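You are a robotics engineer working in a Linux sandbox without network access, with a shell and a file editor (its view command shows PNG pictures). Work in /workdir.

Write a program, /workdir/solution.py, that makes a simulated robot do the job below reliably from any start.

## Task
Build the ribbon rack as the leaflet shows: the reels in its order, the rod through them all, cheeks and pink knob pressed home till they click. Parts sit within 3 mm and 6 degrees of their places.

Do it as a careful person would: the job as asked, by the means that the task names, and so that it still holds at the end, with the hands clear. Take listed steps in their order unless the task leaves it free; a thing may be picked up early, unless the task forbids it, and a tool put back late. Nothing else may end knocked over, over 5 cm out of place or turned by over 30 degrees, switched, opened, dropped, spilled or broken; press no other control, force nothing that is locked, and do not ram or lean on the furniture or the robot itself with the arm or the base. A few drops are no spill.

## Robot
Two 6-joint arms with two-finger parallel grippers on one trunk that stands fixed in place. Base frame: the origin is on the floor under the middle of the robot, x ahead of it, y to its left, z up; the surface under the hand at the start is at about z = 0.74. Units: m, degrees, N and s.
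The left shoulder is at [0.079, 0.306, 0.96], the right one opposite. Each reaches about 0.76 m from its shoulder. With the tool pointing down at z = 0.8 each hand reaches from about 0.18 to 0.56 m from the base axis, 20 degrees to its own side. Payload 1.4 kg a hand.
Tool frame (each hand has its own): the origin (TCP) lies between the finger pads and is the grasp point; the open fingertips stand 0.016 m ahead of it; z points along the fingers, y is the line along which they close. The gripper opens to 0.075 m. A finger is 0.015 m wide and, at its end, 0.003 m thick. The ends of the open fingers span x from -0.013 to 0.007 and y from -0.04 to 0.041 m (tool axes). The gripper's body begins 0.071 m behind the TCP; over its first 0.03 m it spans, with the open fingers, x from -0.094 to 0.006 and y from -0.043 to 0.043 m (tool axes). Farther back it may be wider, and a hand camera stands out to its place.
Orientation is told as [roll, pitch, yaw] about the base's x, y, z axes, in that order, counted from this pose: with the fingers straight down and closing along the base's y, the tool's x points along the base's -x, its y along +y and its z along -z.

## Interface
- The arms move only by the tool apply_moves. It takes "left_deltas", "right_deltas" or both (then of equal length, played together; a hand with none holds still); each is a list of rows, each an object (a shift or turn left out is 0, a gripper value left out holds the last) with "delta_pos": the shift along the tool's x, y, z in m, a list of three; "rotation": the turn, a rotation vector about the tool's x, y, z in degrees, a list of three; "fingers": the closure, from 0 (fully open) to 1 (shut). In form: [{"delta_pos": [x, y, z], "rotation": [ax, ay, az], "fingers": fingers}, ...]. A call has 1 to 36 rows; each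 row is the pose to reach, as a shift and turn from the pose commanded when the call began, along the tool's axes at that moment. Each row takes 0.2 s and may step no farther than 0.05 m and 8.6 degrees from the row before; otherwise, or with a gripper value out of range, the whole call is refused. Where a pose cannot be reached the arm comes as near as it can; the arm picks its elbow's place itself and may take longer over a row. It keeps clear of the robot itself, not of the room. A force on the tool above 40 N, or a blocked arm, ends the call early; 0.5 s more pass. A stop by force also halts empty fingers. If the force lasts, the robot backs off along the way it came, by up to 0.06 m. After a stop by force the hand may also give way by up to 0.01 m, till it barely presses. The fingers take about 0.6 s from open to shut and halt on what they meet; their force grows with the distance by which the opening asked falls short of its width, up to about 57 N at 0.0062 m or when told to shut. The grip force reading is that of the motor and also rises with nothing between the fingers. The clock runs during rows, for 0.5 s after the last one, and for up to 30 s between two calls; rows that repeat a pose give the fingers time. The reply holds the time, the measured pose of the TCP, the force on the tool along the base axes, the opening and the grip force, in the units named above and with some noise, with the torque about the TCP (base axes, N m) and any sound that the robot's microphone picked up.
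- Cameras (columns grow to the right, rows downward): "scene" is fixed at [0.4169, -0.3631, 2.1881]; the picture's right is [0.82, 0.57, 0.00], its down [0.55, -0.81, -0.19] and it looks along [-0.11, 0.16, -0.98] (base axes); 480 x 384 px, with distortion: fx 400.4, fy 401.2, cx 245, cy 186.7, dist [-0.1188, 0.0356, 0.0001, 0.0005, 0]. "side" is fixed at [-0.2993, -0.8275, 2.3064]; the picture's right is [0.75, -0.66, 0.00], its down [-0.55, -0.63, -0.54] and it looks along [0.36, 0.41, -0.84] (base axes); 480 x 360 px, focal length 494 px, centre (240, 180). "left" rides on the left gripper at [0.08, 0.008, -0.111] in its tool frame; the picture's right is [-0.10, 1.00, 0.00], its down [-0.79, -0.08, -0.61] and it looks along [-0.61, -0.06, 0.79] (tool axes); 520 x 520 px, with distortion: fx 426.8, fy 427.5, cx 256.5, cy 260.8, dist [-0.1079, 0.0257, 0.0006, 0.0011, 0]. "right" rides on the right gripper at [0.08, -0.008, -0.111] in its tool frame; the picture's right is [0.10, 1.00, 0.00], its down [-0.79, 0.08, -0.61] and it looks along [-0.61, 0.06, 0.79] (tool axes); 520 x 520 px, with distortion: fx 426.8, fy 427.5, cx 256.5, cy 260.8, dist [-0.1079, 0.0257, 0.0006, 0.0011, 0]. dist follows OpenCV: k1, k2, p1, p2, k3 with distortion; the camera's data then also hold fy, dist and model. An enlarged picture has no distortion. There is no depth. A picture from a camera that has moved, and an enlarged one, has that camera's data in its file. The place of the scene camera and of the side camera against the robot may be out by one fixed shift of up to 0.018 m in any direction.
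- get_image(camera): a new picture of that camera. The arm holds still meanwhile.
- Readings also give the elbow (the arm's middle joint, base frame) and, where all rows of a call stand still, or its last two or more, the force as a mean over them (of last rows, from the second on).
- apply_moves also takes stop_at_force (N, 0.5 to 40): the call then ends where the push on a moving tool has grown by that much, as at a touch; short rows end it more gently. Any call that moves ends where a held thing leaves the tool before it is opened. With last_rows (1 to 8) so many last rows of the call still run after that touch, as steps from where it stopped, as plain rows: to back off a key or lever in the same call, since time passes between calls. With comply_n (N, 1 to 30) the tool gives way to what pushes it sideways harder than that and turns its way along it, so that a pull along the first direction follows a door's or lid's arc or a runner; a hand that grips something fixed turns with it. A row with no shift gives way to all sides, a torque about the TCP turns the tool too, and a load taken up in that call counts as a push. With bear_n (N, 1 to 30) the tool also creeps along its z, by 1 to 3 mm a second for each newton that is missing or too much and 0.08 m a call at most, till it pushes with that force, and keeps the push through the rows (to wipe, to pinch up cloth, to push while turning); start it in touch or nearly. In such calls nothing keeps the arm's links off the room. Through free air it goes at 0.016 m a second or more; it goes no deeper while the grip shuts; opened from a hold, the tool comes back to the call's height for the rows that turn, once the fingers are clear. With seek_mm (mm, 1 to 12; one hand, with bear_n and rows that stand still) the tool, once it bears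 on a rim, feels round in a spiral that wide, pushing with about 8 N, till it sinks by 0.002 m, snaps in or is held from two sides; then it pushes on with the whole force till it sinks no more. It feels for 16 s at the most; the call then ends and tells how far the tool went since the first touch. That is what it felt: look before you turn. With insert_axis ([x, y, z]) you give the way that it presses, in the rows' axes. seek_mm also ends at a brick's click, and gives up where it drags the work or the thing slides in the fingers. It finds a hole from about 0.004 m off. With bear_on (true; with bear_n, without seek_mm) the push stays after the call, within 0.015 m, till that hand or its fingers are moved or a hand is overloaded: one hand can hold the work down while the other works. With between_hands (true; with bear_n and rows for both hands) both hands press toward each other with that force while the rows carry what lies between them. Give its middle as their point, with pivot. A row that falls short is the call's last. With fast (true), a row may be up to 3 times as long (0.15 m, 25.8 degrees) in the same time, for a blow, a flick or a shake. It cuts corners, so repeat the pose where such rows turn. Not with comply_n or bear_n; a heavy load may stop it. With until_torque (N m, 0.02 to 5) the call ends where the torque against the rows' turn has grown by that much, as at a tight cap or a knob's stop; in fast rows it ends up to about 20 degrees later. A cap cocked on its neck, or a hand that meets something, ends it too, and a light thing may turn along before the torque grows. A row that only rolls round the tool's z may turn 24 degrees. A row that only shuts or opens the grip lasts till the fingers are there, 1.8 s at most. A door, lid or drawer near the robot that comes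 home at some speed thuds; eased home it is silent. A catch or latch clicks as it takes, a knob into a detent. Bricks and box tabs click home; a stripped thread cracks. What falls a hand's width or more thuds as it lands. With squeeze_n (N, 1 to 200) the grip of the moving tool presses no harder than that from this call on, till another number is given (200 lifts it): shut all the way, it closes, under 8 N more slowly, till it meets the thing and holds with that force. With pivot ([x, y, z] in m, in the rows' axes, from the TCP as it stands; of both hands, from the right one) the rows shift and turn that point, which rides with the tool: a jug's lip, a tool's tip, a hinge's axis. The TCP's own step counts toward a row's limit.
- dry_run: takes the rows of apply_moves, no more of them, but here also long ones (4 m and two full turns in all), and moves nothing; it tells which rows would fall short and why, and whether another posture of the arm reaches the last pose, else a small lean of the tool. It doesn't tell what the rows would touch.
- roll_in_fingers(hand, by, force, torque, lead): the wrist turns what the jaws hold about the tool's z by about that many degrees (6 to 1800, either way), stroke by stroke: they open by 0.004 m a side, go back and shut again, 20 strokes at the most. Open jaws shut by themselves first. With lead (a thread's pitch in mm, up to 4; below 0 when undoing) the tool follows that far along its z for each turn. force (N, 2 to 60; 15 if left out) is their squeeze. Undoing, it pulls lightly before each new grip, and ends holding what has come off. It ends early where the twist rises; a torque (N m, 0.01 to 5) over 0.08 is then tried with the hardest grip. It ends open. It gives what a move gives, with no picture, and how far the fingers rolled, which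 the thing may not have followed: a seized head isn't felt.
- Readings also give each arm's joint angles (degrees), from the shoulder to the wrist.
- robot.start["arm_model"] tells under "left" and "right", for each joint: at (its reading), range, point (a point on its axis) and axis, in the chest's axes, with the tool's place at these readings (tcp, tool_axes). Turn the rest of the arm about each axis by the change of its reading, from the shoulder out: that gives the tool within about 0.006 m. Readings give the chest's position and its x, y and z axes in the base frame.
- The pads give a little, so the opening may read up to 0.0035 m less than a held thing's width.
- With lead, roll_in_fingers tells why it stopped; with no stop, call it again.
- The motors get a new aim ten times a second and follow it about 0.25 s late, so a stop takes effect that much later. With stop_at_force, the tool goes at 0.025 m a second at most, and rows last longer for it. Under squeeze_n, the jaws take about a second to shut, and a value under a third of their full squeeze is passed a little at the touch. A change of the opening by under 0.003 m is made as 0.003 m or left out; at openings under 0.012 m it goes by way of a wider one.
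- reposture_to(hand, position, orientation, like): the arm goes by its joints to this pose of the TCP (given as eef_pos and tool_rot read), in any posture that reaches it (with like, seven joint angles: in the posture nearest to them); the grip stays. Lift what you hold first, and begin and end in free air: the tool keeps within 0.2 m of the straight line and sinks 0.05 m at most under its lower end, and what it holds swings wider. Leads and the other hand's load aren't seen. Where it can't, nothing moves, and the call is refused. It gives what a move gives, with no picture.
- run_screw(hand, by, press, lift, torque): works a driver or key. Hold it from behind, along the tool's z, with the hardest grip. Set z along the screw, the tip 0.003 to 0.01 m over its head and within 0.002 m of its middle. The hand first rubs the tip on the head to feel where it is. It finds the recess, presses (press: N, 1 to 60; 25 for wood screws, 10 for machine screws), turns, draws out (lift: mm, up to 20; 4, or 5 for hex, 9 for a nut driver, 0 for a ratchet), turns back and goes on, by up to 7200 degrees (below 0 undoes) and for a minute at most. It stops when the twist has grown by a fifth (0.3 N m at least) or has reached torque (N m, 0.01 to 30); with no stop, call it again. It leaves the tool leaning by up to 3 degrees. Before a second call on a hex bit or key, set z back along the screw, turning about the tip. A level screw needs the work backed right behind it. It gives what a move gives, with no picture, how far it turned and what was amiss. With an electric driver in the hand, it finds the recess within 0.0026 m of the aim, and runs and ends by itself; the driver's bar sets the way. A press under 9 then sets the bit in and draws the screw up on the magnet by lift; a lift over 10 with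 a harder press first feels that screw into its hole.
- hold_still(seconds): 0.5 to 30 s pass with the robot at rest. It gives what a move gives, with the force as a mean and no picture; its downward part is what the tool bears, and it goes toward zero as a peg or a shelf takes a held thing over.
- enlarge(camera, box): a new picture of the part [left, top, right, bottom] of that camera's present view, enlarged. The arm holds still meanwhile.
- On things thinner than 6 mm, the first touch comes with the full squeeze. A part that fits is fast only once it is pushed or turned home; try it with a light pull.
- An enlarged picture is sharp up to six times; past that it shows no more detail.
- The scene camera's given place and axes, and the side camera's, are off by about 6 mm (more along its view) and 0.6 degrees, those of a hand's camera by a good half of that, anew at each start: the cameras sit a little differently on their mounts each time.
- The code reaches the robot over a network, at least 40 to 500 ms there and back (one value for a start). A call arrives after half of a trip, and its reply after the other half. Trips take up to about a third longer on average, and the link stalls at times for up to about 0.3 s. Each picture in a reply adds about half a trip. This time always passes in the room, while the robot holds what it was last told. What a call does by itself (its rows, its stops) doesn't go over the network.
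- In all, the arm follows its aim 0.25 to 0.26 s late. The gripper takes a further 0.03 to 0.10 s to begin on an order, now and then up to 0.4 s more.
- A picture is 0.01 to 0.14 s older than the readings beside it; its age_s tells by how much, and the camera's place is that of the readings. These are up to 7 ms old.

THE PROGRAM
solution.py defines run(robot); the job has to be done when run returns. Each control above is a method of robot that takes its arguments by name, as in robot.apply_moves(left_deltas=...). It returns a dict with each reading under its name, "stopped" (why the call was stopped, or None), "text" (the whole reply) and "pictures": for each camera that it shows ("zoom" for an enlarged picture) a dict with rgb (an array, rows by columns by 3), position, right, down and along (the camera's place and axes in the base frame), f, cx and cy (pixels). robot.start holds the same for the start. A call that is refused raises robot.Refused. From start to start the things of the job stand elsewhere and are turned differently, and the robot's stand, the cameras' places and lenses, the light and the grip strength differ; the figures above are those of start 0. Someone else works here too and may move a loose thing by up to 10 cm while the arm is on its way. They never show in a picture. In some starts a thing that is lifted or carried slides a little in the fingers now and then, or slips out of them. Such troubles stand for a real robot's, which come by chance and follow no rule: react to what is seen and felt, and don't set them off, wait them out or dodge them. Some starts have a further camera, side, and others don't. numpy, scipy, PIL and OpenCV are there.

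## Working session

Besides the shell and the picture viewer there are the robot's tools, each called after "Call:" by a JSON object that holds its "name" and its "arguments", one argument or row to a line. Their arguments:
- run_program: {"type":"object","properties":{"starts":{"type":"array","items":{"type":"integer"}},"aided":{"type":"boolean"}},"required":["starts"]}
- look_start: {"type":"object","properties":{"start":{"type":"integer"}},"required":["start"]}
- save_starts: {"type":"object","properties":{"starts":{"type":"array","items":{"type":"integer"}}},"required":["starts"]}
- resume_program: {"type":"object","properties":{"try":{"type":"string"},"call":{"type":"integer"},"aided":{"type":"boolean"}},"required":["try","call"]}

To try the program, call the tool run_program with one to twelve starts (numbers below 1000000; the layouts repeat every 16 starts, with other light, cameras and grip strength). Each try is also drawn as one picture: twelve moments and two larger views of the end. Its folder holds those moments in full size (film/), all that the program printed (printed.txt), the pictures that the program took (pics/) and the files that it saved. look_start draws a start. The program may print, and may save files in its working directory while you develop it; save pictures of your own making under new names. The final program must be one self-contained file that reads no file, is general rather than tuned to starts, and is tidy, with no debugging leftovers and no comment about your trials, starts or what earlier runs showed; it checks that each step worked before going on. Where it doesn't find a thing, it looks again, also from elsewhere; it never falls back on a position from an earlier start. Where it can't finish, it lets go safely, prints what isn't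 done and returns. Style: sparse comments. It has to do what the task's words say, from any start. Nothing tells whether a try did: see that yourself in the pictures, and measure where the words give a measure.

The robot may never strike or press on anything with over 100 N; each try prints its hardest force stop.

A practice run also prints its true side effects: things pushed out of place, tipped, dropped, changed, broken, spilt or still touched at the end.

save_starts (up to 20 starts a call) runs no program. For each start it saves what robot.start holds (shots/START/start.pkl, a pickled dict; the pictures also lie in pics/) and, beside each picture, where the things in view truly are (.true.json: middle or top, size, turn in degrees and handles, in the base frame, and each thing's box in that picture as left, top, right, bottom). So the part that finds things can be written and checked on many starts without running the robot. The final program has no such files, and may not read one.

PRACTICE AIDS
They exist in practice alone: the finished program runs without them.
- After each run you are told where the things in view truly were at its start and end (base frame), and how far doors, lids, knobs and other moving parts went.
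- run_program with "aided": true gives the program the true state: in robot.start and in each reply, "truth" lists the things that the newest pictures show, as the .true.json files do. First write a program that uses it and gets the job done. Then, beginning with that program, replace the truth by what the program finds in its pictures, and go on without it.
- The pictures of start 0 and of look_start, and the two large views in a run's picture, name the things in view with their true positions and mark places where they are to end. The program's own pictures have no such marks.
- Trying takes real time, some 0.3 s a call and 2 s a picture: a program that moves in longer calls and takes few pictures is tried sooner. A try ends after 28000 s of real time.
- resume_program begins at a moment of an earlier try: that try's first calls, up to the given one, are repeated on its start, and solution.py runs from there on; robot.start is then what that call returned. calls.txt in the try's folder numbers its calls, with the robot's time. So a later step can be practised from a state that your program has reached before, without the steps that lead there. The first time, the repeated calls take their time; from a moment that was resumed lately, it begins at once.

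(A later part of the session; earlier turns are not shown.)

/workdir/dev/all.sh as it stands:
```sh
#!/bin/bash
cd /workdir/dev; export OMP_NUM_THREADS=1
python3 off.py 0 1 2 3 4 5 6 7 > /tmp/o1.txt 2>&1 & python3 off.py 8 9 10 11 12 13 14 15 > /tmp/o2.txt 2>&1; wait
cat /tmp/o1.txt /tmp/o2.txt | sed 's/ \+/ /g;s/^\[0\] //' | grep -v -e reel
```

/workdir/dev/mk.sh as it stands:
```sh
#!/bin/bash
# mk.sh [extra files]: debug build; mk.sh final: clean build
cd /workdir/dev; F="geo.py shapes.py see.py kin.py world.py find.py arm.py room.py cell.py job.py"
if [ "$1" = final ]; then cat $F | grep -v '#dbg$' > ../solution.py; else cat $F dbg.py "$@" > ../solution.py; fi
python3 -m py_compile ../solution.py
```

```bash
cd /workdir/dev; cat job.py
```

```text
# ---------------------------------------------------------------- the job

DIVIDERS = [entry for k in (-1.5, -0.5, 0.5, 1.5) for entry in
            fan((0, k * PITCH, 29), (0, 180), 3, {11: abs(k) - 0.5}, range(-20, 50, 5))]
LEAD = 115  # mm by which the aim may lie beyond the tool in a push
FREE = (0, 0, 0)
SETBACKS, REPEATS = 20, 5
SETBACKS, REPEATS = 8, 3  #dbg


def tilted(point, about_x, about_y=0, about_z=0):
    return at(*point) @ spin(X, about_x) @ spin(Y, about_y) @ spin(Z, about_z) @ inv(at(*point))


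class Load:
    """A held part on its way to its seat. Offsets are poses counted from the seat."""

    def __init__(self, base, hand, turn):
        self.base, self.hand, self.part, self.turn = base, hand, hand.held, turn

    def tool(self, offset):
        return self.base.T @ self.part.seat @ offset @ self.turn @ inv(self.part.local)

    def error(self, offset=pose()):
        """In mm and degrees."""
        return gap_of(self.part.seat @ offset, self.part.on(self.base) @ inv(self.turn)) / doubt(1, 1)


class Job(Cell):
    def stations(self):
        """Free places to which the base can be drawn, its own first."""
        relief = self.relief(self.base, *self.base.children())
        free = relief.within & (relief.widen(9) < self.table.T[2, 3] + 2 * MM)
        foot = wire(self.base.solids[:1], 10)
        here = self.base.T
        goals = [flat(here[0, 3] + dx * MM, here[1, 3] + dy * MM, yaw * DEG, here[2, 3])
                 for dx in range(-175, 76, 25) for dy in range(-75, 76, 25) for yaw in (-30, -20, -10, -5, 0, 6, 12, 18)]
        return [here] + [goal for goal in goals if all(
            free[relief.index(apply(here @ nudge(gap_of(here, goal) * share), foot))].all() for share in (1, 0.75, 0.5))]

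    def place_base(self, *stages):
        """Draws the base to where the hands best reach the parts of the first stage, and if it can be, of the next."""
        stations = self.stations()

        def costs(parts):
            total = np.zeros(len(stations))
            for part in parts:
                picks = {hand: np.minimum(self.holds(hand, part, part.T, [LIFT], self.relief(part))[0], 12) + part.kind.costs
                         for hand in self.hands_for(part)}
                total += [min((self.seat_costs(hand, part, station) + pick).min() for hand, pick in picks.items())
                          for station in stations]
                if part is self.knob:
                    total += [self.pressing_grip(self.rod, station @ self.rod.seat)[0] for station in stations]
            return total

        now, later = (costs([part for part in parts if not part.fitted]) for parts in (stages + ([],))[:2])
        drawing = np.array([0] + [3 + miss(station, self.base.T) / 70 for station in stations[1:]])
        best = np.argmin(drawing + now + np.minimum(later, later.min() + 3))
        say('station', len(stations), now[0], later[0], '->', now[best], later[best], later.min(), self.base.T[:2, 3] * 1000, round(yaw_of(self.base.T) / DEG), stations[best][:2, 3] * 1000, round(yaw_of(stations[best]) / DEG))  #dbg
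        if best:
            self.draw_base(stations[best])

    def draw_base(self, goal):
        shift, relief = inv(self.base.T) @ goal, self.relief()
        handles = Kind(DIVIDERS + [(cheek.seat @ hold, width, 8 + cost) for cheek in self.cheeks if cheek.fitted
                                   for hold, width, cost in fan((0, 0, 6), (0, 180), 9.8, {0: 0}, range(-20, 50, 5))])
        costs = {hand: handles.costs + rate(hand, self.base.T @ handles.grips, [LIFT], relief, [opened(handles.widths)])
                 + rate(hand, goal @ handles.grips, [LIFT]) for hand in self.hands}
        hand = min(costs, key=lambda hand: costs[hand].min())
        k = costs[hand].argmin()
        say('handle', hand.name, costs[hand][k], tool_words(self.base.T @ handles.grips[k]))  #dbg
        if np.isinf(costs[hand][k]):
            return
        self.grasp(hand, self.base, handles.grips[k], handles.widths[k])
        hold, start = hand.on(self.base), self.base.T
        self.feed(hand, [(start @ shift @ hold, 0 * Z)], 8)
        moved = hand.T @ inv(hold)
        self.base.local = flat(moved[0, 3], moved[1, 3], yaw_of(moved))
        self.base.loosen(upright(4, 3))
        self.release(hand)
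        self.look(hand, self.base)
        say('drawn', mmdeg(gap_of(start @ shift, self.base.T)))  #dbg

    def bring(self, part, offset):
        """Fetches a part and holds it at an offset from its seat."""
        hand = self.fetch(part)

        def plan():
            nearly = pose(-0.002 * part.push(self.base.T)) @ self.base.T @ part.seat
            cost, turn = self.turned(hand, nearly, part.ways(self.base.T), part.kind.flips, self.relief())
            if np.isinf(cost):
                part.well_held = False
                raise Setback(f'the {part.name} cannot be set in its place in this grip')
            return Load(self.base, hand, turn)

        self.travel(hand, self.aloft(hand, plan().tool(offset)))
        self.look(hand, self.base)
        if (part.support or 0) < FOUND:
            part.well_held = False
            raise Setback(f'the {part.name} does not sit in the fingers')
        return plan()

    def lead(self, load, stages, step):
        """Leads a load through stages of (offset, push along the base's axes)."""
        self.feed(load.hand, [(load.tool(offset), self.base.T[:3, :3] @ push) for offset, push in stages], step)

    def post(self, watcher, point, yaws, leans):
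        """Sets the hand that has nothing to do where it can watch a point from the side."""
        yaws = yaw_of(self.base.T) / DEG - watcher.sign * np.array(yaws)
        self.track(self.behold(watcher, point, yaws, leans, 430, alone=False), self.base)

    def touched(self, hand):
        """Looks again after the held part has met the base."""
        self.base.loosen(upright(3, 1.5))
        hand.loosen(np.full(6, 0.2 * DEG))
        self.look(hand, self.base)

    def leave(self, hand):
        """Lets go of a part in its seat and makes sure that it is there."""
        part = hand.held
        part.fitted = True
        if part is self.rod:
            return self.release(hand, self.base, at(y=part.on(self.base)[1, 3] / MM, z=AXIS_Z), SEATED)
        self.release(hand, self.base, part.seat, SEATED)
        self.look(hand, part)
        error = gap_of(part.seat, part.local) / doubt(1, 1)
        say('  left', error)  #dbg
        if not part.clicked and (np.linalg.norm(error[:3]) > 4 + 4 * (part is self.knob) or np.hypot(error[3], error[5]) > 6):
            part.fitted = False
            part.put(self.table, part.on(self.table), FALLEN)
            raise Setback(f'the {part.name} does not sit in its place')

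    def press(self, part, *hands):
        """Pushes with growing force, and rocks the tool, till the part clicks. Then lets go."""
        aims, mark = {hand: hand.aim for hand in hands}, len(self.clicks) - 1
        part.presses += 1
        for force in (8, 11, 14, 17, 20, 23, 26):
            plans = {}
            for hand in hands:
                lead = aims[hand] + hand.give(force * hand.held.push(self.base.T)) - hand.q
                lead *= min(1, LEAD / miss(hand.chain.forward(hand.q + lead), hand.chain.forward(hand.q)))
                rocks = [hand.nearest(hand.T @ spin(axis, 2)) - hand.nearest(hand.T) for axis in (X, Y, -X, -Y)] * (force > 17)
                plans[hand] = [*np.linspace(hand.aim, hand.q + lead, 4)[1:], *(hand.q + lead + rock for rock in rocks), hand.q + lead]
            self.play(plans, rest=2)
            say('  press', force, *[miss(hand.chain.forward(hand.aim), hand.chain.forward(hand.q)) for hand in hands], *[Load(self.base, hand, pose()).error()[:3] for hand in hands])  #dbg
            if max(self.clicks[mark:]) > self.clicks[mark]:
                part.clicked, part.presses = True, 1
                break
        self.relax(*hands)
        for hand in hands:
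            self.leave(hand)

    def secure(self):
        """Presses again till as many clicks stand as parts need them, first those parts that gave none."""
        parts = [part for part in self.parts if part.fitted and part.kind.clicks]
        while self.clicks[-1] < len(parts):
            part = min(parts, key=lambda part: part.presses + 2 * part.clicked)
            if part.presses + 2 * part.clicked > 3:
                return
            self.park(*self.hands)
            hands = [self.back_rod()] if part is self.knob else []
            self.press(part, *hands, self.regrip(part))

    def fit_cheek(self, cheek):
        """The tenon goes in by one corner, is drawn against two walls of the slot and then set upright."""
        out = np.sign(cheek.seat[1, 3])
        load = self.bring(cheek, at(0, 5 * out, 52))
        hand, watcher = load.hand, self.other(load.hand)
        # Drawn the way in which a push makes the soft arm sink, the corner stays in the slot.
        rise = hand.rise() @ self.base.T[:3, :3]
        side, dip = -np.sign(rise[0]), max(0, -out * rise[1])

        def corner(x, y, z, pitch=12, roll=6):
            return at(side * x, out * y, 12 + z) @ tilted((13 * side, 4.9 * out, -43), -out * roll, side * pitch)

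        def legs(z):
            return [[(corner(-8, 3.5, z + 4), FREE), (corner(-8, 3.5, z), FREE),
                     (corner(-8, -6, z - 1 - dip), (0, -1, 0)), (corner(-8, -5, min(z, 0) - 3.5 - dip), (0, -1, 0))],
                    [(corner(-5, 0, -6), (1, 0, -0.5)), (corner(2, 2, -8, 12, 4), (3.5, 0.7, -1))],
                    [(corner(1, 1, -9, 6, 2), (2, 0.5, -4)), (pose(), (0, 0, -3.5))]]

        hover = corner(-8, 3.5, 14)
        self.move(hand, load.tool(corner(-8, 3.5, 40)), 8)
        self.post(watcher, cheek.T[:3, 3] - 0.05 * Z, (75, 60, 45), (40, 30, 50))
        self.look(hand, self.base)
        for height in (1, 1, -1, 1, 2.5, -1, 0):
            self.move(hand, load.tool(hover), 6)
            self.look(hand, self.base)
            view = self.zoom(watcher.camera, cheek.T[:3, 3] - 0.025 * Z, 70)
            self.track(view, self.base)
            self.refit(view, cheek, IN_HAND, 0.85)
            say('  hover', load.error(hover))  #dbg
            if np.abs(load.error(hover)).max() < 6:
                for stages in legs(height):
                    self.lead(load, [(offset, np.multiply(push, (side, out, 1))) for offset, push in stages], 1.5)
                    say('     corner', (apply(inv(cheek.seat) @ cheek.on(self.base) @ inv(load.turn), np.array([13 * side, out * 4.9, -43]) * MM) / MM - [13 * side, out * 4.9, -31]) * [side, out, 1])  #dbg
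                self.relax(hand)
                self.touched(hand)
                say('  fed', load.error())  #dbg
                if load.error()[2] < 7 and np.hypot(*load.error()[:2]) < 10:
                    return self.press(cheek, hand)
            self.move(hand, raised(hand.T, 40 - load.error()[2]), 5, rest=0)
        cheek.well_held = False
        raise Setback(f'the {cheek.name} does not enter its slot')

    def fit_reel(self, reel):
        """A reel goes down along its cheek, or aslant: one rim enters, is led to its wall, and the other follows."""
        def rim(side, y, z, tilt=10):
            return at(0, y, z) @ tilted((0, side * 15, -26), -side * tilt)

        def legs(z):
            down = [(at(z=5), FREE), (at(z=-1.5), (0, 0, -1))]
            left, right = ([(at(0, 3 * side, height), (0, side, 0)) for height in (24, 11)] + down for side in (1, -1))
            if reel is self.reels[0]:
                return [left]
            if reel is self.reels[-1]:
                return [[(rim(1, -2, 48 + z), FREE), (rim(1, 5, 47.5 + z), (0, 1, 0)), (rim(1, 3.5, 41, 5), (0, 0.5, 0)),
                         (at(0, 1.3, 31), FREE)], right]
            return [[(rim(-1, 3.5, 24), FREE), (rim(-1, 3.5, 13.5 + z), FREE), (rim(-1, -3, 13 + z), (0, -1, 0)),
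                     (rim(-1, -1.5, 9, 4), (0, -1, 0))] + down]

        above, hover = {self.reels[0]: (at(0, -9, 62), at(0, -6, 30)),
                        self.reels[-1]: (rim(1, -2, 72), rim(1, -2, 60))}.get(reel, (rim(-1, -7, 62), rim(-1, -2, 30)))
        load = self.bring(reel, above)
        hand = load.hand
        for height in (0, -2, 0, 1.5, -4, 0, -2):
            self.move(hand, load.tool(above), 6, rest=0)
            self.move(hand, load.tool(hover), 5)
            self.look(hand, self.base)
            say('  hover', load.error(hover))  #dbg
            if load.error(hover)[2] < 8:
                for stages in legs(height):
                    self.lead(load, stages, 2)
                    say('  led', load.error())  #dbg
                    if load.error(stages[-1][0])[2] > 9:
                        break
            self.touched(hand)
            say('  fed', load.error())  #dbg
            if load.error()[2] < 6:
                return self.leave(hand)
            self.relax(hand)
            self.move(hand, raised(hand.T, max(5, -load.error(above)[2])), 6)
        reel.well_held = False
        raise Setback(f'the {reel.name} does not enter its bay')

    def watch(self, load):
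        """Looks at the base and a load. Along the rod the left camera sees little, so the right one looks first."""
        found, hidden = False, load.part is self.rod and load.error()[1] < 150
        for hand in dict.fromkeys((self.right, load.hand)):
            view = self.picture(hand.camera)
            found |= self.refit(view, self.base, [np.zeros(6)] + [4 * self.base.slack] * (not found), 0.65)
            self.refit(view, load.part, IN_HAND[:1] if hidden else IN_HAND, 0.85)
        if not found:
            raise Setback('the base is not where it was')

    def aim_at(self, load, offset, point):
        """Holds a load at an offset, till one of its points is well on the line of the rod."""
        for tolerance in (1.6, 1.8, 2, 2.2, 2.4):
            self.move(load.hand, load.tool(pose(0.008 * unit(load.part.entry) + 0.005 * Z) @ offset), 6, rest=0)
            self.move(load.hand, load.tool(offset), 3)
            self.watch(load)
            error = load.error(offset)
            error = error[:3] + np.cross(error[3:] * DEG, point)
            say('  aim', error, load.error(offset))  #dbg
            if np.hypot(error[0], error[2]) < tolerance:
                break

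    def push_rod(self, rod, stages):
        """Returns by how many mm the rod still stands out."""
        before = self.base.T  #dbg
        self.lead(rod, stages, 4)
        self.base.loosen(doubt((3, 10, 0), (0, 0, 1.5)))
        rod.hand.loosen(np.full(6, 0.2 * DEG))
        self.watch(rod)
        say('  fed', stages[-1][0][1, 3] * 1000, rod.error(), 'base', mmdeg(gap_of(before, self.base.T))[[0, 1, 5]], 'hand', self.rod.local[:3, 3] * 1000, self.rod.local[:3, 1] * 57)  #dbg
        return rod.error()[1]

    def thread(self, rod, face, dip):
        """Gets the rod's tip past a face. A tip that sticks is drawn back and tried all round."""
        for lift, swing in [(0, 0), (0, -1), (0, 1), (1, 0), (-1, 0)] * 2:
            if rod.error()[1] > 204:
                self.aim_at(rod, at(0, 212, 0.7), (0, -216.5, 0))
                stages = [(at(0, 196, 1.2), FREE)]
            else:
                slant = tilted((0, -15.5, 0), dip - lift, 0, swing)
                stages = [(slant @ at(y=y), (0, -0.5, 0)) for y in (face, face - 17)]
            out = self.push_rod(rod, stages)
            if out < face - 2:
                return
            if out < 200:
                self.move(rod.hand, rod.tool(at(y=min(out + 14, 201))), 4)
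                self.watch(rod)
        rod.part.well_held = False
        raise Setback('the rod does not go through')

    def seat_rod(self, rod):
        for push in (1.5, 2.5, 2.5):
            if self.push_rod(rod, [(at(y=-1), (0, -push, 0))]) < 6:
                break

    def fit_rod(self, rod):
        """The rod goes in part by part, its tip a little low, as the bores of the reels are."""
        if not any(hand.held for hand in self.hands):
            self.inspect()
            if self.in_lane(apply(self.knob.T, self.knob.points)):
                self.take(self.knob, direct=False)
        load = self.bring(rod, at(0, 232, 12))
        self.post(self.right, apply(self.base.T, (0, 0.12, 0.05)), (45, 60, 30, 75), (20, 10, 30))
        for face, dip in ((206, 0), (195, 0.5), (161, 1), (127, 1), (93, 1), (59, 0.5), (28, 0)):
            self.thread(load, face, dip)
        self.seat_rod(load)
        self.leave(load.hand)

    def back_rod(self):
        """The left hand pushes the rod's head home and holds it against the push on the knob."""
        rod = Load(self.base, self.regrip(self.rod), pose())
        self.seat_rod(rod)
        return rod.hand

    def fit_knob(self, knob):
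        load = self.bring(knob, at(0, -42, 8))
        rod = Load(self.base, self.back_rod(), pose())
        for _ in range(6):
            self.aim_at(load, at(y=-26), (0, 12, 0))
            self.lead(load, [(at(y=1), (0, 1.5, 0))], 2.5)
            self.base.loosen(upright(3, 1))
            self.track(self.picture(self.right.camera), self.base)
            say('  fed', load.error(), rod.error())  #dbg
            if load.error()[1] - rod.error()[1] > -11:
                # Upright fingers would press on the cheek.
                if knob.local[2, 1] < 0.6:
                    self.leave(self.right)
                    self.regrip(knob)
                return self.press(knob, *self.hands)
            self.relax(*self.hands)
        knob.well_held = False
        raise Setback('the knob does not go on')

    def inspect(self):
        """Looks whether all that was fitted still sits in its place, and closely at what does not show."""
        self.check(self.from_above(self.base.T[:3, 3] + 0.05 * Z, 320), self.base)
        say('inspect', *[(part.support or 0) * 10 for part in self.parts if part.fitted])  #dbg
        for part in [part for part in self.reels + [self.knob] if part.fitted and (part.support or 0) < FOUND]:
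            self.check(self.from_above(part.T[:3, 3], 260), part)

    def free_hands(self):
        """Lets go of what is in its seat, gone or not a part, and lifts anything else clear."""
        for hand in self.hands:
            if hand.emptied():
                hand.held.lost, hand.held.fitted = True, False
                self.release(hand, self.table, hand.held.on(self.table), FALLEN)
            elif hand.held and (hand.held.fitted or self.seated(hand.held)):
                self.leave(hand)
            elif hand.shut and not hand.held:
                self.release(hand)
        for hand in self.hands:
            if hand.held:
                self.relax(hand)
                self.withdraw(hand)

    def build(self):
        """Finds out where everything is and goes on from there."""
        self.free_hands()
        self.survey()
        steps = {CHEEK: self.fit_cheek, REEL: self.fit_reel, ROD: self.fit_rod, KNOB: self.fit_knob}
        stages = self.cheeks, self.parts[2:]
        for k, parts in enumerate(stages):
            if not all(part.fitted for part in parts) and not any(hand.held for hand in self.hands):
                self.place_base(*stages[k:])
            for part in parts:
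                if not part.fitted:
                    steps[part.kind](part)
                self.secure()
        self.inspect()
        self.park(*self.hands)

    def give_up(self):
        with suppress(Setback):
            self.free_hands()
        for hand in self.hands:
            with suppress(Setback):
                if hand.held:
                    self.lay(hand)
                self.park(hand)
        missing = [part.name for part in self.parts if part.lost or not part.fitted]
        print('Not fitted: ' + ', '.join(missing) if missing else 'All is fitted, but the last check could not be made.')


def run(robot):
    job = Job(robot)
    while len(job.setbacks) < SETBACKS and max(map(job.setbacks.count, job.setbacks), default=0) < REPEATS:
        try:
            job.build()
            print('The rack is built.' if job.clicks[-1] >= 3 else 'The rack is put together, but not all clicks were heard.')
            return
        except Setback as setback:
            job.setbacks.append(str(setback))
            print(f'Setback: {setback}')
            say('SETBACK', setback)  #dbg
    job.give_up()
```

```bash
cd /workdir/dev; ls -la --time-style=full-iso old/v031 old/v030 | head -30; cat off.py; diff /tmp/o1.txt /tmp/o1_old.txt | head -30
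```

```text
old/v030:
total 124
drwxr-xr-x  2 agent agent  4096 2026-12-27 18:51:24.832429778 +0000 .
drwxr-xr-x 10 agent agent  4096 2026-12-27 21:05:50.910397152 +0000 ..
-rw-r--r--  1 agent agent 11380 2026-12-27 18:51:24.832086147 +0000 arm.py
-rw-r--r--  1 agent agent 23374 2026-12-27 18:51:24.832354733 +0000 cell.py
-rw-r--r--  1 agent agent  3885 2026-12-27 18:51:24.832612573 +0000 dbg.py
-rw-r--r--  1 agent agent  7961 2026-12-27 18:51:24.832043393 +0000 find.py
-rw-r--r--  1 agent agent  4219 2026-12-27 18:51:24.831519763 +0000 geo.py
-rw-r--r--  1 agent agent 19891 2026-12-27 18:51:24.832429778 +0000 job.py
-rw-r--r--  1 agent agent  3297 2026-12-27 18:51:24.831903235 +0000 kin.py
-rw-r--r--  1 agent agent  6126 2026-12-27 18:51:24.832274255 +0000 room.py
-rw-r--r--  1 agent agent  8652 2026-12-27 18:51:24.831748055 +0000 see.py
-rw-r--r--  1 agent agent  4373 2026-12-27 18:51:24.831693399 +0000 shapes.py
-rw-r--r--  1 agent agent  7467 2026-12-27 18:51:24.832020090 +0000 world.py

old/v031:
total 124
drwxr-xr-x  2 agent agent  4096 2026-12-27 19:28:56.824281890 +0000 .
drwxr-xr-x 10 agent agent  4096 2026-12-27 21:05:50.910397152 +0000 ..
-rw-r--r--  1 agent agent 11380 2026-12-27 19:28:56.823702085 +0000 arm.py
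-rw-r--r--  1 agent agent 23728 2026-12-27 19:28:56.824049039 +0000 cell.py
-rw-r--r--  1 agent agent  3885 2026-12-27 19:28:56.824489106 +0000 dbg.py
-rw-r--r--  1 agent agent  7961 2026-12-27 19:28:56.823545032 +0000 find.py
-rw-r--r--  1 agent agent  4219 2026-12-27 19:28:56.818658256 +0000 geo.py
-rw-r--r--  1 agent agent 20139 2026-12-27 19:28:56.824281890 +0000 job.py
-rw-r--r--  1 agent agent  3297 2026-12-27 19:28:56.823257522 +0000 kin.py
-rw-r--r--  1 agent agent  6126 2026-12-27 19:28:56.823860210 +0000 room.py
-rw-r--r--  1 agent agent  8652 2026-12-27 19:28:56.823125244 +0000 see.py
-rw-r--r--  1 agent agent  4373 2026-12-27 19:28:56.822944476 +0000 shapes.py
# offline planner check on the true layouts
import os,sys,pickle,json,time
os.environ['OUT']='/dev/null'
exec(open('/workdir/solution.py').read())
_out=sys.stdout
def layout(s):
    t=json.load(open(f'/workdir/shots/{s}/pics/000_scene.true.json'))['things']+json.load(open(f'/workdir/shots/{s}/pics/000_side.true.json'))['things']
    T={x['name']:x for x in t}
    def F(n): return flat(*T[n]['centre'][:2],(T[n]['yaw']+90)*DEG)
    rod=T['rack rod'];fr=flat(*rod['centre'][:2],rod['yaw']*DEG)@pose((.091,-.0035,0))
    return F('ribbon rack base'),F('ribbon rack frame parts board') if 'ribbon rack frame parts board' in T else fr,F('ribbon rack reel parts board')
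class Fake:
    Refused=Exception
    def __init__(s,n): s.start=pickle.load(open(f'/workdir/shots/{n}/start.pkl','rb'))
def make(s):
    j=Job(Tap(Fake(s)))
    for t,T in zip(j.stands,layout(s)):
        t.local=T;j.outline=np.vstack([j.outline,apply(t.T,t.solids[0].points)[:,:2]])
    return j
_logs={}
def state(run,n):
    """Job in its state at picture n of a run, and that picture."""
    if run not in _logs: _logs[run]=[pickle.load(open(f'/workdir/runs/{run}/{f}.pkl','rb')) for f in ('log','states')]
    L,S=_logs[run];f=Fake.__new__(Fake);f.start=L[0][2];j=Job(Tap(f));unsnap(j.world,S[n]);j.outline=S[n]['outline']
    cam=[t for t in j.world.things if t.name==S[n]['camera'] and not isinstance(t,Hand)][0]
    return j,View(list(L[n][2]['pictures'].values())[0],cam)
def pictures(run): return sorted(pickle.load(open(f'/workdir/runs/{run}/states.pkl','rb')))
if __name__=='__main__':
  for s in map(int,sys.argv[1:]):
    j=make(s);print('== start',s,flush=True);t0=time.time()
    def draw(goal): j.base.local=inv(j.table.T)@goal
    j.draw_base=draw;j.place_base(j.cheeks,j.parts[2:]);t1=time.time()
    for p in j.parts:
        if p is j.reels[0]: j.place_base(j.parts[2:])
        try: hand,hold,w,direct=j.route(p)
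        except Setback as e: print(e)
        p.parent,p.local,p.fitted=j.base,p.seat,True
    print(round(t1-t0,1),round(time.time()-t1,1),flush=True)
2c2
< [0] station 242 17.2 26.9 -> 4.7 inf 24.3 [ 454. -146.] 0 [379. -71.] -30
---
> [0] station 242 17.2 25.7 -> 4.7 inf 23.0 [ 454. -146.] 0 [379. -71.] -30
5c5
< [0] station 150 inf 0.0 -> 24.9 0.0 0.0 [379. -71.] -30 [379. -71.] -5
---
> [0] station 150 inf 0.0 -> 23.7 0.0 0.0 [379. -71.] -30 [379. -71.] -5
11c11
< [0] route rod 5.5 5.5 left yaw -102 lean 23 slope -20 24 True
---
> [0] route rod 4.2 4.2 left yaw -102 lean 25 slope -10 24 True
13c13
< 15.8 10.4
---
> 18.2 16.3
26c26
< 13.7 20.0
---
> 14.2 23.3
28c28
< [0] station 164 35.3 80.2 -> 1.1 51.9 39.4 [564.  40.] -4 [439.  90.] 6
---
> [0] station 164 35.3 76.4 -> 1.1 48.0 35.5 [564.  40.] -4 [439.  90.] 6
31c31
< [0] station 90 51.9 0.0 -> 39.4 0.0 0.0 [439.  90.] 6 [439.  15.] 6
---
> [0] station 90 48.0 0.0 -> 35.5 0.0 0.0 [439.  90.] 6 [439.  15.] 6
34c34
< [0] route green reel 5.3 5.3 right yaw 91 lean 10 slope -10 51 True
```

```bash
cd /workdir/dev; cat arm.py; cat room.py
```

```text
# ---------------------------------------------------------------- moving soft arms

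FRICTION = np.radians([0.62, 0.6, 0.95, 1.25, 1.3, 0.75])
FRICTION_PER_METRE = np.radians([0, 2.7, 0, 0, 0, 0])
BACKLASH = np.radians([0.2, 0.11, 0.04, 0.07, 0.12, 0.02])
SAG = np.radians([0, -0.27, -0.08, 0, 0, 0])
STIFFNESS = np.array([80.0, 80, 80, 10, 10, 10])
OPENING = 75


class Setback(Exception):
    """A step that did not work out."""


class Hand(Thing):
    """The true joint angles are q + offset. A moving joint trails its aim by sag + way * friction."""

    def __init__(self, world, side, start):
        self.chain = Chain(start['arm_model'][side], pose(start['chest position']))
        self.sign = 1 if side == 'left' else -1
        self.q = np.radians(start[side + '_joint angles'])[JOINTS]
        self.aim, self.offset, self.way = self.q, np.zeros(6), np.zeros(6)
        self.sag, self.rubbing = SAG, FRICTION
        self.held, self.shut, self.barred = None, False, []
        super().__init__(world, side, errors=np.radians([1.3, 1.3, 1.3, 1.8, 1.8, 2.5]))
        self.read(start)
        self.aim = self.reading
        self.mount = inv(self.chain.forward(self.reading)) @ View(start['pictures'][side]).T
        self.camera = Thing(world, side, parent=self, local=self.mount, errors=doubt((2.3, 2.3, 4), 0.22))
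        self.camera.overview = View(start['pictures'][side], self.camera)

    @property
    def T(self):
        return self.chain.forward(self.q + self.offset)

    def motion(self):
        _, axes, points = self.chain.frames(self.q + self.offset)
        M = np.zeros((6, len(self.world.P)))
        M[:, self.slot] = np.vstack([np.cross(points, axes).T, axes.T])
        return M

    def shift(self, step):
        self.offset = self.offset + step

    def note(self, reading):
        self.reading = self.chain.solve(reading)
        q = self.reading - BACKLASH * np.tanh((self.aim - self.reading) / (0.3 * DEG))
        self.loosen(0.3 * DEG * np.sqrt(min(1, np.abs(q - self.q).max() / (15 * DEG))) * np.ones(6))
        self.q = q

    def read(self, reply):
        rotation = Rotation.from_euler('xyz', reply[self.name + '_tool_rot'], degrees=True).as_matrix() @ DOWNWARD
        self.note(pose(reply[self.name + '_eef_pos'], rotation))
        self.gap = reply[self.name + '_finger_gap'] / MM
        self.solids = hand_solids(round(self.gap * 2) / 2, self.sign)

    def emptied(self):
        return bool(self.held) and self.gap < 6

    def room(self, q):
        """Degrees left to the nearest limit; the elbow is kept well bent."""
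        room = np.minimum(q - self.chain.limits[:, 0], self.chain.limits[:, 1] - q) / DEG
        return np.minimum(room.min(-1), (q[..., 2] / DEG - 32) / 2)

    def strain(self, goals):
        """The cost of how near each pose takes the joints to their limits or to where they failed, and the hand to the trunk."""
        q = self.chain.postures(goals) - self.offset
        room = self.room(q)
        x, y, z = np.moveaxis(np.stack([goals @ self.mount[:, 3], goals[..., 3]], -2)[..., :3], -1, 0)
        ahead, aside, above = x - self.chain.pillar[0], np.abs(y) - abs(self.chain.pillar[1]), z - self.chain.pillar[2]
        off_trunk = (np.hypot(np.maximum(ahead, 0), np.maximum(aside, 0)) / MM - np.where(above > -0.03, 110, (135, 180))).min(-1)
        cost = (np.maximum(18 - room, 0) / 8) ** 2 + 5 * np.maximum(6 - room, 0) + (np.maximum(30 - off_trunk, 0) / 12) ** 2
        cost += sum(15 * np.exp(-((q - failed) ** 2).sum(-1) / (20 * DEG) ** 2) for failed in self.barred)
        return np.where((room > 3) & (off_trunk > 0), cost, np.inf)

    def softness(self, goals, way):
        """By how many mm the aim must lead the tool for each newton of a push along a way."""
        J = self.chain.jacobian(self.chain.postures(goals))
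        return np.linalg.norm(J @ (way @ J / STIFFNESS)[..., None], axis=(-2, -1)) / MM

    def nearest(self, goals):
        low, high = self.chain.limits.T + [[2.5 * DEG], [-2.5 * DEG]]
        return np.clip(self.chain.postures(goals) - self.offset, low, high)

    def line(self, start, goal, step):
        """Joint readings that lead from the readings start to the goal in a straight line."""
        here = self.chain.forward(start + self.offset)
        gap = gap_of(here, goal)
        count = int(max(np.linalg.norm(gap[:3]) / (step * MM), np.linalg.norm(gap[3:]) / (min(6, 0.6 * step) * DEG))) + 1
        path = self.nearest(np.array([here @ nudge(gap * k / count) for k in range(1, count + 1)]))
        return list(path + start + self.offset - self.chain.postures(here))

    def friction(self, q):
        return self.rubbing + FRICTION_PER_METRE * self.chain.reach(q)

    def aims(self, path):
        """Aims that lead each joint along a path by as much as its friction holds it back."""
        way = np.clip((self.aim - self.q - self.sag) / self.friction(self.q), -1, 1)
        stuck, aims = self.q, []
        for q, following in zip(path, list(path[1:]) + [path[-1]]):
            moving = np.abs(following - stuck) > 0.12 * DEG
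            way, stuck = np.where(moving, np.sign(following - stuck), way), np.where(moving, q, stuck)
            aims.append(q + self.sag + way * self.friction(q))
        self.way = way
        return aims

    def learn(self, pace):
        """Corrects sag and friction by where the joints have come to rest, unless something held them up."""
        error = self.aim - self.q - self.sag - self.way * self.friction(self.q)
        say('     lag', self.name, error / DEG * 10, pace / DEG * self.way)  #dbg
        if np.abs(error).max() < 1.2 * DEG:
            error = 0.12 * error * ((0.08 * DEG < pace) & (pace < 1.5 * DEG))
            self.sag, self.rubbing = self.sag + error, self.rubbing + error * self.way

    def give(self, force):
        """How far the aim must lie beyond the joints for the tool to push with this force."""
        return force @ self.chain.jacobian(self.q + self.offset) / STIFFNESS

    def rise(self):
        """By how many mm the free tool rises for each newton of a push along x, y and z."""
        return self.give(np.eye(3)) @ self.chain.jacobian(self.q + self.offset)[2] / MM

    def within_limits(self, aims):
        return np.clip(aims, *(self.chain.limits + [0.5 * DEG, -0.5 * DEG]).T)

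    def rows(self, aims):
        origin = self.chain.forward(self.aim)
        gaps = [gap_of(origin, self.chain.forward(aim)) for aim in aims]
        return [{'delta_pos': gap[:3].tolist(), 'rotation': np.degrees(gap[3:]).tolist()} for gap in gaps]

    def stride(self, a, b):
        gap = gap_of(self.chain.forward(a), self.chain.forward(b))
        return max(np.linalg.norm(gap[:3]) / 0.045, np.linalg.norm(gap[3:]) / (7.8 * DEG))


class Rig:
    def __init__(self, robot):
        self.robot, self.world = robot, World()
        self.left, self.right = self.hands = [Hand(self.world, side, robot.start) for side in ('left', 'right')]
        self.fixed, self.clicks = [], [0]
        for name in ('scene', 'side'):
            if name in robot.start['pictures']:
                camera = Thing(self.world, name, local=View(robot.start['pictures'][name]).T, errors=doubt(11, 0.5))
                camera.overview = View(robot.start['pictures'][name], camera)
                self.fixed.append(camera)

    def forget(self):
        """Drops what was learnt about the errors of the arms and the fixed cameras."""
        for thing in self.hands + self.fixed + [self.world.table]:
            thing.put(None, thing.first, thing.slack)
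        for hand in self.hands:
            hand.offset = np.zeros(6)

    def ask(self, control, **arguments):
        """Calls the robot and keeps count of the clicks. A pop undoes one."""
        try:
            reply = getattr(self.robot, control)(**arguments)
        except self.robot.Refused as refusal:
            raise Setback(refusal) from None
        for sound in re.findall('snap|click|pop', str(reply.get('heard'))):
            self.clicks.append(self.clicks[-1] + (-1 if sound == 'pop' else 1))
        return reply

    def picture(self, camera, region=None):
        if region is None:
            view = View(self.ask('get_image', camera=camera.name)['pictures'][camera.name], camera)
        else:
            view = View(self.ask('enlarge', camera=camera.name, box=[int(b) for b in region])['pictures']['zoom'], camera)
        if camera.parent:
            camera.parent.note(view.T @ inv(camera.parent.mount))
        return view

    def play(self, plans, rest=3, gap=None):
        """Plays lists of joint aims, one for each hand; gap is the opening to ask of their fingers."""
        count = max(len(aims) for aims in plans.values())
        plans = {hand: [hand.aim] + list(aims) + [aims[-1]] * (count - len(aims) + rest) for hand, aims in plans.items()}
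        rows = {hand: [] for hand in plans}
        for k in range(count + rest):
            parts = int(max(hand.stride(*aims[k:k + 2]) for hand, aims in plans.items())) + 1
            for hand, aims in plans.items():
                rows[hand] += list(np.linspace(aims[k], aims[k + 1], parts + 1)[1:])
        fingers = {} if gap is None else {'fingers': float(np.clip(1 - gap / OPENING, 0, 1))}
        for first in range(0, max(map(len, rows.values())), 36):
            self.send({hand: hand.within_limits(aims[first:first + 36]) for hand, aims in rows.items()}, fingers)

    def send(self, plans, fingers):
        reply = self.ask('apply_moves', **{hand.name + '_deltas': [dict(row, **fingers) for row in hand.rows(aims)]
                                           for hand, aims in plans.items()})
        for hand in self.hands:
            hand.read(reply)
        for hand, aims in plans.items():
            hand.aim = aims[-1]
        if reply['stopped'] or 'out of reach' in reply['text']:
            short = [hand for hand in plans if np.abs(hand.aim - hand.q).max() > 2.5 * DEG]
            for hand in plans:
                self.reset(hand, reply)
                if hand in short and f'{hand.name} hand out of reach' in reply['text']:
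                    hand.barred.append(hand.q)
            if reply['stopped'] or short:
                raise Setback(reply['stopped'] or 'a pose was out of reach')
        for hand in self.hands:
            if hand.emptied():
                raise Setback(f'the {hand.held.name} has left the fingers')

    def reset(self, hand, reply):
        """After a stop the robot's aim is unknown; this sets it to where the hand is."""
        hand.aim = hand.reading
        with suppress(Setback):
            hand.read(self.ask('reposture_to', hand=hand.name, position=list(reply[hand.name + '_eef_pos']),
                               orientation=list(reply[hand.name + '_tool_rot']), like=list(reply[hand.name + '_joint angles'])))

    def follow(self, paths, rest=3, gap=None):
        """Takes hands along joint paths through free air."""
        tails = {hand: ([hand.q] + path)[-4:] for hand, path in paths.items()}
        self.play({hand: hand.aims(path) for hand, path in paths.items()}, rest, gap)
        for hand, tail in tails.items():
            if rest >= 3:
                hand.learn(np.abs(tail[-1] - tail[0]) / (len(tail) - 1))

    def move(self, hand, goal, step, **options):
        self.follow({hand: hand.line(hand.q, goal, step)}, **options)

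    def feed(self, hand, stages, step, **options):
        """Leads a hand through stages of (pose, force to push with), in touch with the work."""
        path, forces = [hand.q], [np.zeros(3)]
        for goal, force in stages:
            leg = hand.line(path[-1], goal, step)
            path += leg
            forces += list(np.linspace(forces[-1], force, len(leg) + 1)[1:])
        self.play({hand: hand.aims(path[1:]) + hand.give(np.array(forces[1:]))}, **options)

    def relax(self, *hands):
        self.play({hand: np.linspace(hand.aim, hand.q + hand.sag, 4)[1:] for hand in hands}, rest=0)

    def set_gap(self, hand, gap):
        self.play({hand: [hand.aim]}, rest=2, gap=gap)


# ---------------------------------------------------------------- room for the hands

GRID = 1.5 * MM


def cells(points):
    return np.rint((points[..., :2] - AREA[:, 0]) / GRID).astype(np.int32)


def wire(solids, spacing):
    """Points along the edges of solids."""
    return np.concatenate([np.linspace(a, b, int(np.linalg.norm(b - a) / (spacing * MM)) + 2)
                           for solid in solids for a, b in solid.ends])


@lru_cache(maxsize=None)
def hand_points(gap):
    fingers = hand_solids(gap, 1)[:6]
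    body = [Solid(box((-100, 12), both(max(54, gap / 2 + 31)), (-95, -58)), 'hand'),
            Solid(box((0, 112), both(28), (-148, -100)), 'hand'), Solid(box((-90, 2), both(46), (-215, -95)), 'hand')]
    points = np.vstack([wire(fingers[::3], 3), wire(fingers, 9), wire(body, 14)])
    return np.unique(points.round(4), axis=0).astype(np.float32)


class Relief:
    """The height of all that stands on the table. Beyond the work place it rises, for the leaflet."""

    def __init__(self, table, things, outline):
        x, y = np.meshgrid(*(np.arange(*span, GRID) for span in AREA), indexing='ij')
        walls = ConvexHull(outline).equations
        outside = [a * x + b * y + c for a, b, c in walls]
        self.within = np.max(outside, 0) < 0.005
        self.around = np.max([out - 0.07 * wall[0] for out, wall in zip(outside, walls)], 0) < 0.08
        beyond = np.max([out for out, wall in zip(outside, walls) if wall[0] > 0.7], 0)
        self.top = (table + 1.4 * np.maximum(beyond - 0.03, 0)).astype(np.float32)
        for thing in things:
            for solid in thing.solids:
                corners = np.maximum(cells(apply(thing.T, solid.points)), 0)
                part = tuple(slice(low, high + 1) for low, high in zip(corners.min(0), corners.max(0)))
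                a, b, c, d = (solid.planes @ inv(thing.T)).T[..., None, None]
                z = -(a * x[part] + b * y[part] + d) / np.where(np.abs(c) < 1e-6, 1e-6, c)
                top, bottom = np.where(c > -1e-6, z, np.inf).min(0), np.where(c > -1e-6, -np.inf, z).max(0)
                self.top[part] = np.maximum(self.top[part], np.where(top > bottom, top, 0))
        self.widened = [self.widen(margin) + margin * MM for margin in (1.5, 3, 6)]

    def widen(self, mm, image=None):
        size = 2 * round(mm * MM / GRID) + 1
        return cv2.dilate(self.top if image is None else image, cv2.getStructuringElement(cv2.MORPH_ELLIPSE, (size, size)))

    def index(self, points):
        return tuple(np.moveaxis(np.clip(cells(points), 0, np.array(self.top.shape) - 1), -1, 0))

    def bears(self, points):
        return (points[:, 2] - self.top[self.index(points)]).min() < 8 * MM

    def crowding(self, poses, points):
        """The cost of how near these points come to anything, for each pose."""
        points = carried(poses, points)
        index = self.index(points)
        touched = [(points[..., 2] < heights[index]).any(1) for heights in self.widened]
        return np.select(touched, [np.inf, 4, 1], 0)


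# ---------------------------------------------------------------- ways to hold a part

def grip(yaw=0, lean=0):
    """Fingers down, turned by yaw and leant away from the camera."""
    return spin(Z, yaw) @ spin(Y, -lean) @ pose(rotation=DOWNWARD)


def fan(middle, yaws, width, depths, leans=range(-180, 180, 5)):
    """Grips round one closing axis as (pose, width, cost); depths tell what holding further back costs."""
    return [(at(*middle) @ grip(yaw, lean) @ at(z=-depth), width, cost)
            for yaw in yaws for lean in leans for depth, cost in depths.items()]


class Kind:
    """How a part can be held, which turns leave it as it is, and how it lies on a flat top."""

    def __init__(self, grips, spins=(0,), flips=False, clicks=False, rests=()):
        self.grips, self.widths, self.costs = (np.array(column) for column in zip(*grips))
        self.spins = np.array([spin(Y, angle) for angle in spins])
        self.holds = self.spins[:, None] @ self.grips
        self.flips = [(pose(), 0)] + [(spin(Z, 180), 2.5)] * flips
        self.rests, self.clicks, self.seating = rests, clicks, 0
        self.askew = self.grips[:, 2, 2] > -0.55


ROUND = range(0, 360, 10)
CHEEK = Kind(fan((0, 0, 6), (0, 180), 9.8, {0: 0, 6: 1}) + fan((0, 0, -9), (90, -90), 48, {0: 1.5, 6: 1.5, 13: 2.5, 17.5: 4}),
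             flips=True, clicks=True, rests=[at(z=43)] + [rest for a in (90, -90) for rest in (at(z=4.9) @ spin(X, a), at(z=24) @ spin(Y, a))])
REEL = Kind(fan((0, 0, 0), (90,), 51, {6: 0}) + fan((0, 0, 0), (0, 180), 30, {17: 3}, (0, 5)),
            ROUND, flips=True, rests=[at(z=26)] + [at(z=15.1) @ spin(X, a) for a in (90, -90)])
ROD = Kind(fan((0, 7, 0), (90,), 24, {5: 0, 8: 1, 10.5: 2}) + fan((0, -100, 0), (90,), 10, {5: 0, 12: 1}), ROUND,
           rests=[at(z=11.7) @ spin(X, 1.9)])
KNOB = Kind(fan((0, -4, 0), (90,), 24, {5: 0, 8: 0.5, 10.5: 1.5})
            + fan((0, 0, 0), (0, 180), 24, {6: 1, 13: 1.5}, range(-20, 50, 5)),
            ROUND, clicks=True, rests=[at(z=12)] + [at(z=12) @ spin(X, a) for a in (90, -90)])
CHEEK.seating = np.where(CHEEK.widths > 20, 12, 0)
REEL.seating = np.where(REEL.widths > 40, 0, np.inf)
# Rod and knob are set on with the fingers leaning toward the rack: the camera sees the way, and the wrist can push.
ROD.seating = np.where((ROD.grips[:, 1, 0] > 0.7) & (ROD.grips[:, 1, 2] < -0.4) & (ROD.widths > 20), 0, np.inf)
KNOB.seating = np.where((KNOB.grips[:, 1, 0] < -0.7) & (KNOB.grips[:, 1, 2] > 0.4), 0, np.inf)


def rate(hand, tools, ways, relief=None, gaps=(), push=None):
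    """The cost of each tool pose, from which the hand must be able to go the given ways, with its fingers at each of the gaps."""
    lean, slope = -np.arcsin(np.clip(tools[..., 2, 0], -1, 1)) / DEG, np.abs(tools[..., 2, 1])
    cost = np.where((tools[..., 2, 2] < -0.5) & (slope < 0.6), ((lean - 15) / 30) ** 2 + (slope / 0.25) ** 2, np.inf)
    able = np.isfinite(cost)
    cost[able] += np.max([hand.strain(pose(way) @ tools[able]) for way in [0 * Z] + ways], 0)
    if push is not None:
        able = np.isfinite(cost)
        cost[able] += (np.maximum(hand.softness(tools[able], push) - 4.4, 0) / 0.6) ** 2
    for widths in gaps if relief else ():
        for gap in np.unique(widths):
            able = np.isfinite(cost) & (widths == gap)
            cost[able] += relief.crowding(tools[able], hand_points(float(gap)))
    return cost


def opened(width):
    return np.minimum(width + 20, OPENING)
```

```bash
cd /workdir/dev; sed -i 's/5 \* np.maximum(6 - room, 0)/5 * np.maximum(5 - room, 0)/' arm.py; ./mk.sh; ./all.sh > /dev/null; diff <(cat /tmp/o1.txt /tmp/o2.txt | grep -v '^[0-9.]* [0-9.]*$') <(cat /tmp/o1_old.txt /tmp/o2_old.txt | grep -v '^[0-9.]* [0-9.]*$') | head -40
```

```text
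26c26
< [0] station 164 34.6 76.4 -> 1.1 48.0 35.5 [564.  40.] -4 [439.  90.] 6
---
> [0] station 164 35.3 76.4 -> 1.1 48.0 35.5 [564.  40.] -4 [439.  90.] 6
98,101c98,101
< [0] station 107 13.0 21.1 -> 5.4 15.9 15.9 [484. -51.] -2 [384. -26.] 0
< [0] route right cheek 5.3 5.3 left yaw 6 lean 25 slope 0 9.8 True
< [0] route left cheek 0.1 0.1 left yaw 6 lean 20 slope 0 9.8 True
< [0] station 42 15.9 0.0 -> 15.9 0.0 0.0 [384. -26.] 0 [384. -26.] 0
---
> [0] station 107 13.0 21.1 -> 3.2 inf 15.9 [484. -51.] -2 [434. -26.] -30
> [0] route right cheek 2.9 2.9 left yaw 6 lean 20 slope 0 9.8 True
> [0] route left cheek 0.3 0.3 left yaw 6 lean 15 slope 0 9.8 True
> [0] station 75 inf 0.0 -> 16.1 0.0 0.0 [434. -26.] -30 [409. -51.] -5
108c108
< [0] route knob inf 13.2 left yaw 6 lean 10 slope 0 24 False
---
> [0] route knob inf 13.5 left yaw 6 lean 15 slope 0 24 False
111c111
< [0] route right cheek 23.0 4.7 left yaw -2 lean 15 slope 0 9.8 False
---
> [0] route right cheek 23.7 4.7 left yaw -2 lean 15 slope 0 9.8 False
122c122
< [0] station 174 19.6 48.2 -> 0.9 inf 27.3 [514. -39.] -14 [439.  11.] -30
---
> [0] station 174 20.5 48.2 -> 0.9 inf 27.3 [514. -39.] -14 [439.  11.] -30
```

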